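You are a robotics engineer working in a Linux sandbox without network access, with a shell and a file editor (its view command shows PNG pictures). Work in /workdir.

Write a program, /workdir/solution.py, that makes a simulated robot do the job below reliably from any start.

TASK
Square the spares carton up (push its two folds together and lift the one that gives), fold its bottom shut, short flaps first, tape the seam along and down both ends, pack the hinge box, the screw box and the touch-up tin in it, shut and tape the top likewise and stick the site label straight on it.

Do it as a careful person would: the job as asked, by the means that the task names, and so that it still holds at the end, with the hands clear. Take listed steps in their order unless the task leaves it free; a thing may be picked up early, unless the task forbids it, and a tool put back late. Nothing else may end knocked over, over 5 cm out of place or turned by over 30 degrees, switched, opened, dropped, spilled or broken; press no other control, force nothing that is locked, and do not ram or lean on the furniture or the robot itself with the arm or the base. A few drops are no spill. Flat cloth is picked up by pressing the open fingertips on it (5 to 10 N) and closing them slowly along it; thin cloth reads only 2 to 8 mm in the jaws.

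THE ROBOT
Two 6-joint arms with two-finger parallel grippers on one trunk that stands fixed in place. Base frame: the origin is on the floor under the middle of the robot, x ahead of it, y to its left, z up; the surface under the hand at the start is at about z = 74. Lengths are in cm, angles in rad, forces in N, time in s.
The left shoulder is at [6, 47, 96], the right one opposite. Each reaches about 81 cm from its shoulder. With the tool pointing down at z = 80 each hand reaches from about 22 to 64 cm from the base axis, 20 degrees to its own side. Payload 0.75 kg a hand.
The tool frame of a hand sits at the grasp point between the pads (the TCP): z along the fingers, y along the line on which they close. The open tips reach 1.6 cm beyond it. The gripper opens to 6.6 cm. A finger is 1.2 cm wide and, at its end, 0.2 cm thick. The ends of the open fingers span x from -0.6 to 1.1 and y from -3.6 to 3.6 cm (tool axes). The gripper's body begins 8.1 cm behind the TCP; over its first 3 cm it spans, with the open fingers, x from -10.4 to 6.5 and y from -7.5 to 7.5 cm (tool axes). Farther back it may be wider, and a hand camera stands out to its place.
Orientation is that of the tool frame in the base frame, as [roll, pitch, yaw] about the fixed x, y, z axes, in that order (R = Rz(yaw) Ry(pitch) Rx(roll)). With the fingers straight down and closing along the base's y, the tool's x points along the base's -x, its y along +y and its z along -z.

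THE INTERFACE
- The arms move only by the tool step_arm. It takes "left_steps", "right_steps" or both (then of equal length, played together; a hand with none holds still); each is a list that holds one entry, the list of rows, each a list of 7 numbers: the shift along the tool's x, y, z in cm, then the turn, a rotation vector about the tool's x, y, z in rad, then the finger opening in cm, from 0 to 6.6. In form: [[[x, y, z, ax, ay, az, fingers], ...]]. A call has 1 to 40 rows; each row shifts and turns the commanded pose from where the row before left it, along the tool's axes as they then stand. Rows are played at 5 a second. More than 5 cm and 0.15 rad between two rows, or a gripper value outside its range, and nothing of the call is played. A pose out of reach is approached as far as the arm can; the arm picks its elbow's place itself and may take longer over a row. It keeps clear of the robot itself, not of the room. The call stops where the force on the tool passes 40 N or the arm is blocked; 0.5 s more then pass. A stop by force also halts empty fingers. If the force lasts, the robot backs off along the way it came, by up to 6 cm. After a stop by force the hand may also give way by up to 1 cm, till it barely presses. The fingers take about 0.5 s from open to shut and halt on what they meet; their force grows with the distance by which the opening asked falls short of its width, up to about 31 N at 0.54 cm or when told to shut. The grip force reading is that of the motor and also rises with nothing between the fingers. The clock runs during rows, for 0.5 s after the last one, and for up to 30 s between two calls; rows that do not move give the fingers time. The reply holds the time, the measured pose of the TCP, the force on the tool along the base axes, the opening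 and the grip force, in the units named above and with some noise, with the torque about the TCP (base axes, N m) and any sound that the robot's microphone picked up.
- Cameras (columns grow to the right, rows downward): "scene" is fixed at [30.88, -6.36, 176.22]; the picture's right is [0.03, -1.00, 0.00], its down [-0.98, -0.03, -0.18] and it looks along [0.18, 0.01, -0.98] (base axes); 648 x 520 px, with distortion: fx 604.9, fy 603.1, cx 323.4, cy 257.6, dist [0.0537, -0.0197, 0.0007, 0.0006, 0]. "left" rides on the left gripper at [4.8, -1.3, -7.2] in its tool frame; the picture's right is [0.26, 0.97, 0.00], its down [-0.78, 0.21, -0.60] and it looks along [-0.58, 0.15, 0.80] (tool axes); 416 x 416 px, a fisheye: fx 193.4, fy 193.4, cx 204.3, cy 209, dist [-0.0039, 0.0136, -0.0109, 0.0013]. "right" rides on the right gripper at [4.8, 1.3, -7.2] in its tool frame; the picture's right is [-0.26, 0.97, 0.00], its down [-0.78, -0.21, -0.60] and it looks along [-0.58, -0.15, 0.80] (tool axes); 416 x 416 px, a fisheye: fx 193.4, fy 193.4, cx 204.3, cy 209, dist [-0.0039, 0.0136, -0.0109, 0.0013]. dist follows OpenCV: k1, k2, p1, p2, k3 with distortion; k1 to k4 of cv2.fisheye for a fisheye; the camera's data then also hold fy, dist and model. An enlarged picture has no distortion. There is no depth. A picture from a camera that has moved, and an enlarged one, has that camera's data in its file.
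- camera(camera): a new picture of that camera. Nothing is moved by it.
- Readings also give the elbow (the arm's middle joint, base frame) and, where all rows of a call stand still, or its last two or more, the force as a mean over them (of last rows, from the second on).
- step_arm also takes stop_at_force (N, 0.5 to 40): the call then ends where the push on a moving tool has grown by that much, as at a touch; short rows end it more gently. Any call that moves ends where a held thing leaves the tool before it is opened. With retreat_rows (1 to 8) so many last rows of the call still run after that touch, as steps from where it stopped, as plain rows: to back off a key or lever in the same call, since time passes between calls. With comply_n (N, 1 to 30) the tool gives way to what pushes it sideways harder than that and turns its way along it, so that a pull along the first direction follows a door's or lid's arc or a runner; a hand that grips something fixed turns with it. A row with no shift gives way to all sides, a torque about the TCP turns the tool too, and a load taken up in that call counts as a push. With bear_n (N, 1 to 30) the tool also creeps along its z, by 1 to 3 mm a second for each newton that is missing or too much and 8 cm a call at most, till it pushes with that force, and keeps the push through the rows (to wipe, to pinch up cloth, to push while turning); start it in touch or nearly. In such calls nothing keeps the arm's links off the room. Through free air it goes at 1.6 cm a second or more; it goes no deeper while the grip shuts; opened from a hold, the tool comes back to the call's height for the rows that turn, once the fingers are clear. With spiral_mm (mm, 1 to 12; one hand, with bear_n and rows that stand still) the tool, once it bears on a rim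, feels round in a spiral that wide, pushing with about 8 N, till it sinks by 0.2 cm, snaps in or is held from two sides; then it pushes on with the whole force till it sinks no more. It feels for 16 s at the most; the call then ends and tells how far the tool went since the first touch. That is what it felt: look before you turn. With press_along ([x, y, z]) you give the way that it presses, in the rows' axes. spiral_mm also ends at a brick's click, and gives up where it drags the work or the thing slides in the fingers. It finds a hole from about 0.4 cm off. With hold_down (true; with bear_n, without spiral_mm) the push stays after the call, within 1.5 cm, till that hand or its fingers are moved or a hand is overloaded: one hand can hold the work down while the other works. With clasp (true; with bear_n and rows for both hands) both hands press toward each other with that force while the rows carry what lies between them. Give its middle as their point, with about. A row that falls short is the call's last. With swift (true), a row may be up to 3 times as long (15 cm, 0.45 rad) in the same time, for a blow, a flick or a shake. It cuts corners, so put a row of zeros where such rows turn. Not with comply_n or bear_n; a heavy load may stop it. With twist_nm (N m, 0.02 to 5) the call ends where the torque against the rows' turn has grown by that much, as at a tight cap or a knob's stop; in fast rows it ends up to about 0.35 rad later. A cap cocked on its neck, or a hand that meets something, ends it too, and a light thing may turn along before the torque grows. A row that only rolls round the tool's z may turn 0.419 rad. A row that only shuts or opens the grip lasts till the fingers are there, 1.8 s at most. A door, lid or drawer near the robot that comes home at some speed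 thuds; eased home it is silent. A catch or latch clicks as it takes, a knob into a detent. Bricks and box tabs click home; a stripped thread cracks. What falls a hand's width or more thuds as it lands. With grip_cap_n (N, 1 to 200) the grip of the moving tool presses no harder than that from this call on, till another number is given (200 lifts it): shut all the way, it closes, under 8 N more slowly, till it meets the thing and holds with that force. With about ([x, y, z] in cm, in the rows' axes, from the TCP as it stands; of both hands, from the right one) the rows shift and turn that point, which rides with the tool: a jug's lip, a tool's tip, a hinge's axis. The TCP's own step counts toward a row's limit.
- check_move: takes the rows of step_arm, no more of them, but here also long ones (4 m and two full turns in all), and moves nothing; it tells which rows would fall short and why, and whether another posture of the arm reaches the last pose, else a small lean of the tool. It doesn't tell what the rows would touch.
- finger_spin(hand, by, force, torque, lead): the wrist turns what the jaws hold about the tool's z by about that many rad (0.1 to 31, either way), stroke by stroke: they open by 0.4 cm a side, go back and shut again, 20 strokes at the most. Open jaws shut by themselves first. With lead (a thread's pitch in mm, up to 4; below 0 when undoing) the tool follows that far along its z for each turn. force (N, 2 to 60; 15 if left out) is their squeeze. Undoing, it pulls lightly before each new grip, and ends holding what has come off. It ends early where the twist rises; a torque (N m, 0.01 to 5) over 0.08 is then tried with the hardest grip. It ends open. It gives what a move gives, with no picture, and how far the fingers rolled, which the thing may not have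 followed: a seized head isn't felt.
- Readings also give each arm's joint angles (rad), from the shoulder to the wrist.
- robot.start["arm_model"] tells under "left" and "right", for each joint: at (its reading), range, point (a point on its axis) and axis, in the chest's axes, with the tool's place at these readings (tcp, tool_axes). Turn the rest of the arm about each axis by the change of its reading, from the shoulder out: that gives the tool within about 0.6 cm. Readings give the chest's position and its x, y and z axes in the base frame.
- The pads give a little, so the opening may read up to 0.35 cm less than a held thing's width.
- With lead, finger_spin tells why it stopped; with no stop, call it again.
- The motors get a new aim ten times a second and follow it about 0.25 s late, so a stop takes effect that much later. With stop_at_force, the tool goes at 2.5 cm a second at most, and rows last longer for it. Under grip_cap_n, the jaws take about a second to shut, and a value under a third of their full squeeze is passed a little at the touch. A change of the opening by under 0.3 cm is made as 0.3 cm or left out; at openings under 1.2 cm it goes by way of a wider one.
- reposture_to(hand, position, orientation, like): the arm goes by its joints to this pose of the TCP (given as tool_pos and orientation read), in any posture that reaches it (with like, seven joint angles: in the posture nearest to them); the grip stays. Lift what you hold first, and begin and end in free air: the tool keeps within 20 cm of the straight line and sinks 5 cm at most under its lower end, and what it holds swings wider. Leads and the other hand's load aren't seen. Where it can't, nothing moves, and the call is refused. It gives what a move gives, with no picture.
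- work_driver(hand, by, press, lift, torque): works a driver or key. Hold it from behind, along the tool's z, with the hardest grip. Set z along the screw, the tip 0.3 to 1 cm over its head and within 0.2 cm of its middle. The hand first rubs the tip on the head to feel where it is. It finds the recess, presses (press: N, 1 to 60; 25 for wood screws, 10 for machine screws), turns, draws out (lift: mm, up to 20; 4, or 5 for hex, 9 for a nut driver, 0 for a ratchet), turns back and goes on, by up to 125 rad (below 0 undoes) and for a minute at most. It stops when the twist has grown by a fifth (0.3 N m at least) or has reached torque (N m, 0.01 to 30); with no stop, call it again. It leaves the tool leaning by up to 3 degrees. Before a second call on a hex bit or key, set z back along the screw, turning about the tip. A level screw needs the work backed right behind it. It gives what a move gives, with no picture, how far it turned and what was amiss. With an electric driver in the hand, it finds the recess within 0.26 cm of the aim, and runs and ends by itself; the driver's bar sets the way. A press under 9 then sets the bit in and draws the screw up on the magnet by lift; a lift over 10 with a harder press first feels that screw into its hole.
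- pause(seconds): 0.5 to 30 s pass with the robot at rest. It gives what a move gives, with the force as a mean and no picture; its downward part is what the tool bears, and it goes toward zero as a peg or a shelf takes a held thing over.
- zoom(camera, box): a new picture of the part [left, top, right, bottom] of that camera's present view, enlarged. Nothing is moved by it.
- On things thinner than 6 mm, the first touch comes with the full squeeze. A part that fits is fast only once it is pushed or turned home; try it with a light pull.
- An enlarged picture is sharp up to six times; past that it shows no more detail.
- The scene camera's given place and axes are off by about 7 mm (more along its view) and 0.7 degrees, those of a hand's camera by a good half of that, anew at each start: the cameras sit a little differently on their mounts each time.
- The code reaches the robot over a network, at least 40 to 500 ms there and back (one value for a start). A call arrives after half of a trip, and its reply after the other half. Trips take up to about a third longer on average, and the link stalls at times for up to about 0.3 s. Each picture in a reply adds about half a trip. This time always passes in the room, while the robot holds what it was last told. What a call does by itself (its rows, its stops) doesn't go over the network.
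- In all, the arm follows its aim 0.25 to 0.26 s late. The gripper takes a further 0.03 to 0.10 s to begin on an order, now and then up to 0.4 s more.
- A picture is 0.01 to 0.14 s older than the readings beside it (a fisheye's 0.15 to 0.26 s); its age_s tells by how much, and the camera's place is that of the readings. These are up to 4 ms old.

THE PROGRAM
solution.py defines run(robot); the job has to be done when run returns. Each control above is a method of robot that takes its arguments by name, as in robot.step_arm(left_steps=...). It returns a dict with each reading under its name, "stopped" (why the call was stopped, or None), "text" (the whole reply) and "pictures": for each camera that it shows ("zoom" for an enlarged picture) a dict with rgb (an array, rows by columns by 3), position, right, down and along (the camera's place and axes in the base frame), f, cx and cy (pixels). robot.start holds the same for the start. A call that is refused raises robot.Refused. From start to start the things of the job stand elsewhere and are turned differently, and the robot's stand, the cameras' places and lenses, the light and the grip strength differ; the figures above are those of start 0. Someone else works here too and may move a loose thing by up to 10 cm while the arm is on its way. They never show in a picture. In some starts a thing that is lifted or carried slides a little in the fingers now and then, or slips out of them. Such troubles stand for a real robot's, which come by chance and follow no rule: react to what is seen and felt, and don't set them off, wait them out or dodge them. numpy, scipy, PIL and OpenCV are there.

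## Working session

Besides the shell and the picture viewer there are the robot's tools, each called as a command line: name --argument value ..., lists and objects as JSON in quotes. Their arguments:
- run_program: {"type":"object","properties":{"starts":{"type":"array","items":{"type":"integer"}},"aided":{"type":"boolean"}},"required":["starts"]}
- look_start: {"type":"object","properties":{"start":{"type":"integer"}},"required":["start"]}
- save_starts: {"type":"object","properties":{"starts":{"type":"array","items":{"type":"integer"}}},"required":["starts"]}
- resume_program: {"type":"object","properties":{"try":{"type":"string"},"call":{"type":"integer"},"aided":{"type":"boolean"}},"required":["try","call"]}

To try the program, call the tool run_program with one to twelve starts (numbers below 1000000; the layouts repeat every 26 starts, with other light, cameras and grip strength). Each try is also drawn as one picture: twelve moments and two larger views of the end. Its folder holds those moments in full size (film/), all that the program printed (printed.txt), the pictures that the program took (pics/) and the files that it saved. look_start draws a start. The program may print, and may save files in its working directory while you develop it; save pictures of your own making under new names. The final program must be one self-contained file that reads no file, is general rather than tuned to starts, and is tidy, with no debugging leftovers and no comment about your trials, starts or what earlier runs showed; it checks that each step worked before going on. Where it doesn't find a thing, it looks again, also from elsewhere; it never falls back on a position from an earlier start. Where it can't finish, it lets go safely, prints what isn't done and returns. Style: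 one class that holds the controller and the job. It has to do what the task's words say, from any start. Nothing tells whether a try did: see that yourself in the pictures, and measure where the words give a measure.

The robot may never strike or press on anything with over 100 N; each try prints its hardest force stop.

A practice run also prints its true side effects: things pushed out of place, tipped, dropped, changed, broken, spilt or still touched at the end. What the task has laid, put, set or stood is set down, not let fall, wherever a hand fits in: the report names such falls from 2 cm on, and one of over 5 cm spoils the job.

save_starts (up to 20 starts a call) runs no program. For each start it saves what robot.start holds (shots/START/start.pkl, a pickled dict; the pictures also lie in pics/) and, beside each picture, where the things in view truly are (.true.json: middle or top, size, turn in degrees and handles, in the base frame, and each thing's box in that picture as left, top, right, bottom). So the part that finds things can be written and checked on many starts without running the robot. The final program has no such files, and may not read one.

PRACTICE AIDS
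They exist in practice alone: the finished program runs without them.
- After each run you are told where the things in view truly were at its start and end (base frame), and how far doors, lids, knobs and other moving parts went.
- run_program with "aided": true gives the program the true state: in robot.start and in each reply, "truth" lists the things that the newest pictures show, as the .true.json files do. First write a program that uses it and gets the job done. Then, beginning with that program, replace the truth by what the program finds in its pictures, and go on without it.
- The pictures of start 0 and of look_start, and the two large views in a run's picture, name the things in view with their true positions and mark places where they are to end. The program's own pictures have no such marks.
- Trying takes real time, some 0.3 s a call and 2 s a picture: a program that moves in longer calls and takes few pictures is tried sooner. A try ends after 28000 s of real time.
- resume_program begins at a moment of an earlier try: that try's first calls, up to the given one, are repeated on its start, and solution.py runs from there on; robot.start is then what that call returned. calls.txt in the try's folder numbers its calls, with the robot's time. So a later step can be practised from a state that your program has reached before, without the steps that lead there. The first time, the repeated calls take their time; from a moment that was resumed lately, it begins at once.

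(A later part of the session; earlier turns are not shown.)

```bash
cd /workdir/src; wc -l *.py *.sh
```

```text
   239 10_geom.py
   108 20_shapes.py
   427 25_scripts.py
   169 30_vision.py
   236 40_motion.py
   107 45_planning.py
   119 50_seeing.py
   120 55_finding.py
   345 60_job.py
     4 90_run.py
   167 dev_overlay.py
    33 dry.py
    44 fake.py
     6 mk.py
    34 pl.py
    32 vz.py
    52 x_collect.py
    20 x_crease.py
    27 x_job.py
    16 x_label.py
    21 x_lever.py
    24 x_tape.py
     4 dryall.sh
     4 st.sh
  2358 total
```

```bash
cd /workdir/src; cat 10_geom.py 20_shapes.py
```

```text
"""Makes up, packs, tapes and labels the spares carton with two arms.

Lengths are in cm, forces in N; joint angles are in rad, all other angles in degrees.
"""
import contextlib
import functools
import itertools
import math
import re

import cv2
import numpy as np
from scipy.optimize import least_squares
from scipy.spatial.transform import Rotation

# ---------------------------------------------------------------- poses

X, Y, Z = np.eye(3)
TABLE = 74.0


def sin(angle):
    return math.sin(math.radians(angle))


def cos(angle):
    return math.cos(math.radians(angle))


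def wrap(angle, period=360):
    return (angle + period / 2) % period - period / 2


def norm(v):
    return np.linalg.norm(v, axis=-1)


def unit(v):
    return np.asarray(v, float) / norm(v)


def Rx(angle):
    c, s = cos(angle), sin(angle)
    return np.array([[1.0, 0, 0], [0, c, -s], [0, s, c]])


def Ry(angle):
    c, s = cos(angle), sin(angle)
    return np.array([[c, 0, s], [0, 1.0, 0], [-s, 0, c]])


def Rz(angle):
    c, s = cos(angle), sin(angle)
    return np.array([[c, -s, 0], [s, c, 0], [0, 0, 1.0]])


def rotvec(R):
    return Rotation.from_matrix(R).as_rotvec()


def rotation(vector):
    return cv2.Rodrigues(np.asarray(vector, float))[0]


def axes(z, x):
    """The rotation with this z axis whose x axis is nearest to x."""
    z = unit(z)
    y = unit(np.cross(z, x))
    return np.column_stack([np.cross(y, z), y, z])


def pose(position=(0, 0, 0), R=np.eye(3)):
    T = np.eye(4)
    T[:3, :3], T[:3, 3] = R, position
    return T


def offset(error):
    """The small move that a shift and a rotation vector make."""
    return pose(error[:3], rotation(error[3:]))


def placed(spot, z=TABLE):
    """The frame of a spot (x, y, yaw) at a height."""
    return pose([spot[0], spot[1], z], Rz(spot[2]))


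def change(spot, other):
    """How far two spots differ, a turn of five degrees counting as a centimetre."""
    return norm([spot[0] - other[0], spot[1] - other[1], wrap(spot[2] - other[2]) / 5])


def inv(T):
    return pose(-T[:3, :3].T @ T[:3, 3], T[:3, :3].T)


def app(T, points):
    return np.asarray(points, float) @ T[:3, :3].T + T[:3, 3]


def shifted(T, step):
    return pose(T[:3, 3] + step, T[:3, :3])


def back(T, distance):
    return shifted(T, -distance * T[:3, 2])


def blend(A, B, t):
    R = A[:3, :3] @ rotation(rotvec(A[:3, :3].T @ B[:3, :3]) * t)
    return pose(A[:3, 3] + t * (B[:3, 3] - A[:3, 3]), R)


def apart(A, B):
    """Distance and turn (rad) between two poses."""
    turn = math.acos(min(1, max(-1, ((A[:3, :3] * B[:3, :3]).sum() - 1) / 2)))
    return float(norm(B[:3, 3] - A[:3, 3])), turn


def tip_at(point, R, tip=(0, 0, 1.6)):
    """The tool pose that brings a point of the hand, the fingertips by default, to this place."""
    return pose(np.asarray(point, float) - R @ np.array(tip, float), R)


DOWN = axes(-Z, -X)

# ---------------------------------------------------------------- the arms

HANDS = ('left', 'right')
SIDE = {'left': 1, 'right': -1}
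OTHER = {'left': 'right', 'right': 'left'}
UPPER_ARM, FOREARM, HAND, CRANK = 30.59, 30.0, 20.0, 0.1974
LIMITS = np.array([[-3.05, 3.05], [-1.815, 1.2217], [0.035, 3.106], [-3.054, 3.054], [-1.8326, 2.199], [-3.054, 3.054]])
STIFFNESS = np.array([72.0, 320.0, 260.0, 75.0, 100.0, 12.0])  # N m per rad
TRAIL_UP = np.array([3, 8, 7, 5, 5, 6]) / 1000  # how far friction holds each joint back
TRAIL_DOWN = np.array([3, 6, 10, 5, 5, 6]) / 1000
SWEEP = np.array([50, 45, 35, 15, 20, 8.0])  # how far each joint moves the hand, per rad


def shoulder(hand):
    return np.array([6.0, 47.0 * SIDE[hand], 96.0])


def footing(hand, error):
    """What an arm's being set a little off on its stand does to its poses."""
    return pose(shoulder(hand)) @ offset(error[6:12]) @ pose(-shoulder(hand))


def links(hand, q):
    """Tool pose, elbow and wrist at these joint angles."""
    a = np.degrees(q)
    R = Rz(-SIDE[hand] * a[0])
    elbow = shoulder(hand) + R @ Ry(a[1] + math.degrees(CRANK))[:, 2] * UPPER_ARM
    R = R @ Ry(a[1] + a[2])
    wrist = elbow + R[:, 2] * FOREARM
    R = R @ Rz(-SIDE[hand] * a[3]) @ Ry(a[4]) @ Rz(-SIDE[hand] * a[5])
    return pose(wrist + R[:, 2] * HAND, R), elbow, wrist


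def fk(hand, q):
    return links(hand, q)[0]


def ik(hand, T, flipped=False):
    """Joint angles with the wrist bent down or flipped over, and the reach that the arm has to spare."""
    m, s = -SIDE[hand], -1 if flipped else 1
    w = T[:3, 3] - T[:3, 2] * HAND - shoulder(hand)
    spare = UPPER_ARM + FOREARM - math.sqrt(w @ w)
    d = min(max(UPPER_ARM + FOREARM - spare, 1), UPPER_ARM + FOREARM - 1e-6)
    head, lean = math.atan2(w[1], w[0]), math.atan2(math.hypot(w[0], w[1]), w[2])
    upper = lean - math.acos((UPPER_ARM ** 2 + d * d - FOREARM ** 2) / (2 * UPPER_ARM * d)) - CRANK
    fore = lean + math.acos((FOREARM ** 2 + d * d - UPPER_ARM ** 2) / (2 * FOREARM * d))
    W = (Rz(math.degrees(head)) @ Ry(math.degrees(fore))).T @ T[:3, :3]
    return np.array([m * head, upper, fore - upper, m * math.atan2(s * W[1, 2], s * W[0, 2]),
                     s * math.acos(max(-1, min(1, W[2, 2]))), m * math.atan2(s * W[2, 1], -s * W[2, 0])]), spare


def ik_near(hand, T, near):
    q, spare = ik(hand, T, near[4] < 0)
    return near + wrap(q - near, 2 * math.pi), spare


def give(hand, q, force, point):
    """How far the joints yield when this point of the hand exerts this force (both in tool axes)."""
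    if not force.any():
        return np.zeros(6)
    T = fk(hand, q)
    lever = np.array([app(fk(hand, q + d), point) - app(T, point) for d in np.eye(6) * 1e-4]) * 100
    return lever @ (T[:3, :3] @ force) / STIFFNESS


def strength(hand, q, weight):
    """How much farther out the shoulder could still lift the arm with this weight."""
    T, _, wrist = links(hand, q)
    return 67.5 - 2.7 * weight - (0.63, 0.37) @ norm((np.array([wrist, T[:3, 3]]) - shoulder(hand))[:, :2])


def finger_balls(jaw):
    """The fingers as balls (x, y, z, radius) in the tool frame."""
    finger = np.array([(0.2, 0.1, 1.1, 0.6), (0.1, 0.3, 0.2, 0.85), (-0.2, 0.5, -1.0, 1.25), (-0.6, 0.8, -2.7, 1.7), (-1.1, 1.3, -5.4, 2.6)])
    finger[:, 1] += jaw / 2
    return np.vstack([finger, finger * [1, -1, 1, 1]])


def hand_balls(hand, jaw):
    eye = -1.3 * SIDE[hand]
    rail = [(0, y, -9.5, 1.7) for y in (-5.8, -3, 0, 3, 5.8)]
    body = [(-7.5, 0, -12, 3.0), (-4, 0, -12.5, 2.2), (4.8, eye, -8.2, 1.8), (3.2, eye, -10.5, 2.0), (0, 0, -13, 3.7), (0, 0, -17, 3.7)]
    return np.vstack([finger_balls(jaw), rail, body])


def carried(T, balls):
    return np.column_stack([app(T, balls[:, :3]), balls[:, 3]])


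def block(T, size):
    """An obstacle, which is a list of boxes: one of this size about the frame T."""
    return [(inv(T), np.asarray(size, float) / 2)]


def gaps(balls, obstacle):
    d = np.array([np.abs(app(T, balls[:, :3])) - half for T, half in obstacle])
    return (norm(np.maximum(d, 0)) + np.minimum(d.max(axis=2), 0)).min(axis=0) - balls[:, 3]


def gap(balls, obstacle):
    return float(gaps(balls, obstacle).min())


def gap_between(a, b):
    return float((norm(a[:, None, :3] - b[None, :, :3]) - a[:, None, 3] - b[None, :, 3]).min())


STAND = {'table': block(pose([60, 0, 64]), [200, 200, 20]), 'plate': block(pose([0, 0, 74]), [39, 140, 20]),
         'mast': block(pose([-14, 0, 110]), [12, 16, 120])}
FIXED = ('plate', 'label', 'leaflet', 'gun')  # what the work has to keep clear of
NO_LOAD = {'balls': np.zeros((0, 4)), 'point': np.array([0, 0, 1.6]), 'weight': 0.0, 'middle': np.zeros(3)}
REST = np.array([0.2, -0.45, 1.85, 0.0, 1.55, 0.0])

# ---------------------------------------------------------------- the things

GOODS = {'hinge box': (11.5, 5.2, 3.6), 'screw box': (7.2, 4.8, 3.8), 'tin': (5.1, 5.1, 4.0)}
RIM = {'inverted': 92.8, 'upright': 84.4}  # height of the upper long flaps' creases
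LABEL_HEIGHT = 81.5
HANDLE = np.array([-3.45, -1.75, 2.3])  # where the gun is held


def part(colour, middle, size, rounded=False):
    return colour, pose(middle), np.array(size) / 2, rounded


def moved(T, parts):
    return [(colour, T @ frame, half, rounded) for colour, frame, half, rounded in parts]


def wall(rim, i, corner=90):
    """A wall's frame at the rim: x along it, y inward, z up. In the rim's frame, x along the seam, the walls stand at +x, -x, +y, -y."""
    across = cos(corner) * X + sin(corner) * Y
    middle, along = [(12 * X, across), (-12 * X, -across), (8.5 * across, -X), (-8.5 * across, X)][i]
    inward = np.array([-along[1], along[0], 0])
    return rim @ pose(middle - 0.2 * inward, np.column_stack([along, inward, Z]))


def flap(rim, i, angle, corner=90):
    """The frame of a wall's upper flap, z from the crease to the tip; it is shut at 90."""
    return wall(rim, i, corner) @ pose(-0.4 * Z * (i < 2), Rx(-angle))


def tube(corner, upper=(0, 0, 0, 0), lower=0):
    parts = []
    for i in range(4):
        length, crease = (17, 4.7) if i < 2 else (24, 5.1)
        middle = wall(pose(-5.1 * Z), i, corner)
        parts += moved(middle, [part('card', (0, 0, 0), (length, 0.4, 2 * crease))])
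        for end, angle in ((1, upper[i]), (-1, lower)):
            parts += moved(middle @ pose(end * crease * Z, Rx(-end * angle)), [part('card', (0, 0, 4.3 * end), (length - 0.6, 0.4, 8.6))])
    return parts


def hull(rim, top, bottom, corner=90):
    """Points all over the carton's walls between two heights from the rim."""
    sheet = np.array([(a, 0, z) for a in np.linspace(-1, 1, 6) for z in np.linspace(bottom, top, 6)])
    return np.vstack([app(wall(rim, i, corner), sheet * [8.7 if i < 2 else 12.2, 1, 1]) for i in range(4)])


def lying(spot):
    """The bottom's rim as the carton lies on a long wall; the spot is that wall's, yaw along the tube, then the corner angle."""
    return placed(spot) @ pose([-5.1, -8.5 * cos(spot[3]), 0.4 + 8.5 * sin(spot[3])], np.column_stack([Y, -Z, -X]))


def slipped(slip):
    """The gun's frame after it has slid along and across its handle and swung between the pads."""
    return pose(HANDLE + [slip[0], 0, slip[1]], Ry(slip[2])) @ pose(-HANDLE)


def printed(colour, size, band):
    """A box with a coloured band (middle, size) on its white lid."""
    return [part('any', (0, 0, size[2] / 2), size), part('white', (0, 0, size[2]), (*size[:2], 0.02)),
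            part(colour, (*band[0], size[2]), (*band[1], 0.04))]


SHAPES = {
    'flat': [part('face', (0, -17, 1.35), (10.1, 24, 0.02)), part('face', (0, -16.85, 1.35), (27.3, 23.7, 0.02))]
    + moved(pose([0, -5, 1.35], Rx(-2)), [part('face', (0, 8.5, 0), (9.4, 17, 0.02)), part('face', (0, 8.3, 0), (26.55, 16.6, 0.02))]),
    'hinge box': printed('blue', GOODS['hinge box'], ((0, 1.89), (11.45, 1.42))),
    'screw box': printed('red', GOODS['screw box'], ((2.59, 0), (2.03, 4.8))),
    'tin': [part('green', (0, 0, 4), (3.53, 3.53, 0.02), True)],
    'gun': [part('red', (3.65, 0.9, 5.5), (7.56, 7.56, 0.02), True), part('orange', (3.65, 0.9, 5.3), (11, 11, 0.02), True),
            part('red', (-8.7, -1.75, 2.8), (12.9, 2.05, 3.2))],
    'leaflet': [part('paper', (1, 0, 0.3), (2, 42, 0.02)), part('any', (7, 0, 0.3), (10, 50, 0.02))],
    'label': [part('pale', (0, 0, 7.5), (11.5, 7.7, 0.02)), part('dark', (2.6, 0, 3.7), (11.8, 12, 7.4))],
    'hanging label': moved(pose((RIM['upright'] - TABLE + 7.8) * Z, Ry(35)), [part('plain', (5.7, 0, 0), (11.4, 7.6, 0.02))]),
    'stuck label': [part('plain', (5.7, 0, RIM['upright'] - TABLE), (11.4, 7.6, 0.02))],
}
BULK = {'gun': [((-8.5, -1.75, 2.4), (13.6, 2.4, 4.8)), ((3.65, 0.9, 2.9), (11, 11, 5.8)), ((11, -3.5, 2.9), (9, 6, 5.8))],
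        'leaflet': [((3 + 5 * i, 0, 3.5 + 3.3 * i), (6, 42, 7 + 6.6 * i)) for i in range(4)],
        'label': [((2.6, 0, 0), (11.8, 12, 15)), ((0, 0, 0), (11.5, 7.7, 15))], 'tin': [((0, 0, 2), (4.8, 4.8, 4))]}


def shape(name, spot):
    """A thing's parts: colour, frame, half sizes and whether it is a disc."""
    if name == 'lying':
        return moved(lying(spot), tube(spot[3]))
    if name == 'slip':
        return moved(slipped(spot), SHAPES['gun'])
    if name in RIM:
        return moved(placed(spot, RIM[name]), tube(spot[3], spot[4:], 90 * (name == 'upright')))
    return moved(placed(spot), SHAPES[name])


def bulk(name, spot):
    """The room that a thing takes up, as an obstacle."""
    frame = placed(spot)
    if name in BULK:
        return [box for middle, size in BULK[name] for box in block(frame @ pose(middle), size)]
    signs = np.array(list(itertools.product((-1, 1), repeat=3)))
    corners = np.vstack([app(inv(frame) @ p[1], signs * p[2]) for p in shape(name, spot)])
    low, high = corners.min(axis=0) * [1, 1, 0], corners.max(axis=0)
    return block(frame @ pose((low + high) / 2), high - low)


CARTON = ('flat', 'lying', 'inverted', 'upright')
SEARCH = {'flat': ((44, -13, 0), 22), 'label': ((57, 14, 0), 22), 'leaflet': ((68, -20, 0), 18), 'gun': ((49, -55, 0), 20),
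          **dict.fromkeys(GOODS, ((44, 18, 0), 30))}  # the part of the bench in which each thing is first looked for
TURNS = {'flat': range(-48, 49, 4), 'label': range(-60, 61, 6), 'leaflet': range(-20, 21, 2), 'gun': range(-54, 61, 6),
         'hinge box': range(0, 360, 10), 'screw box': range(0, 360, 12), 'tin': [0]}
```

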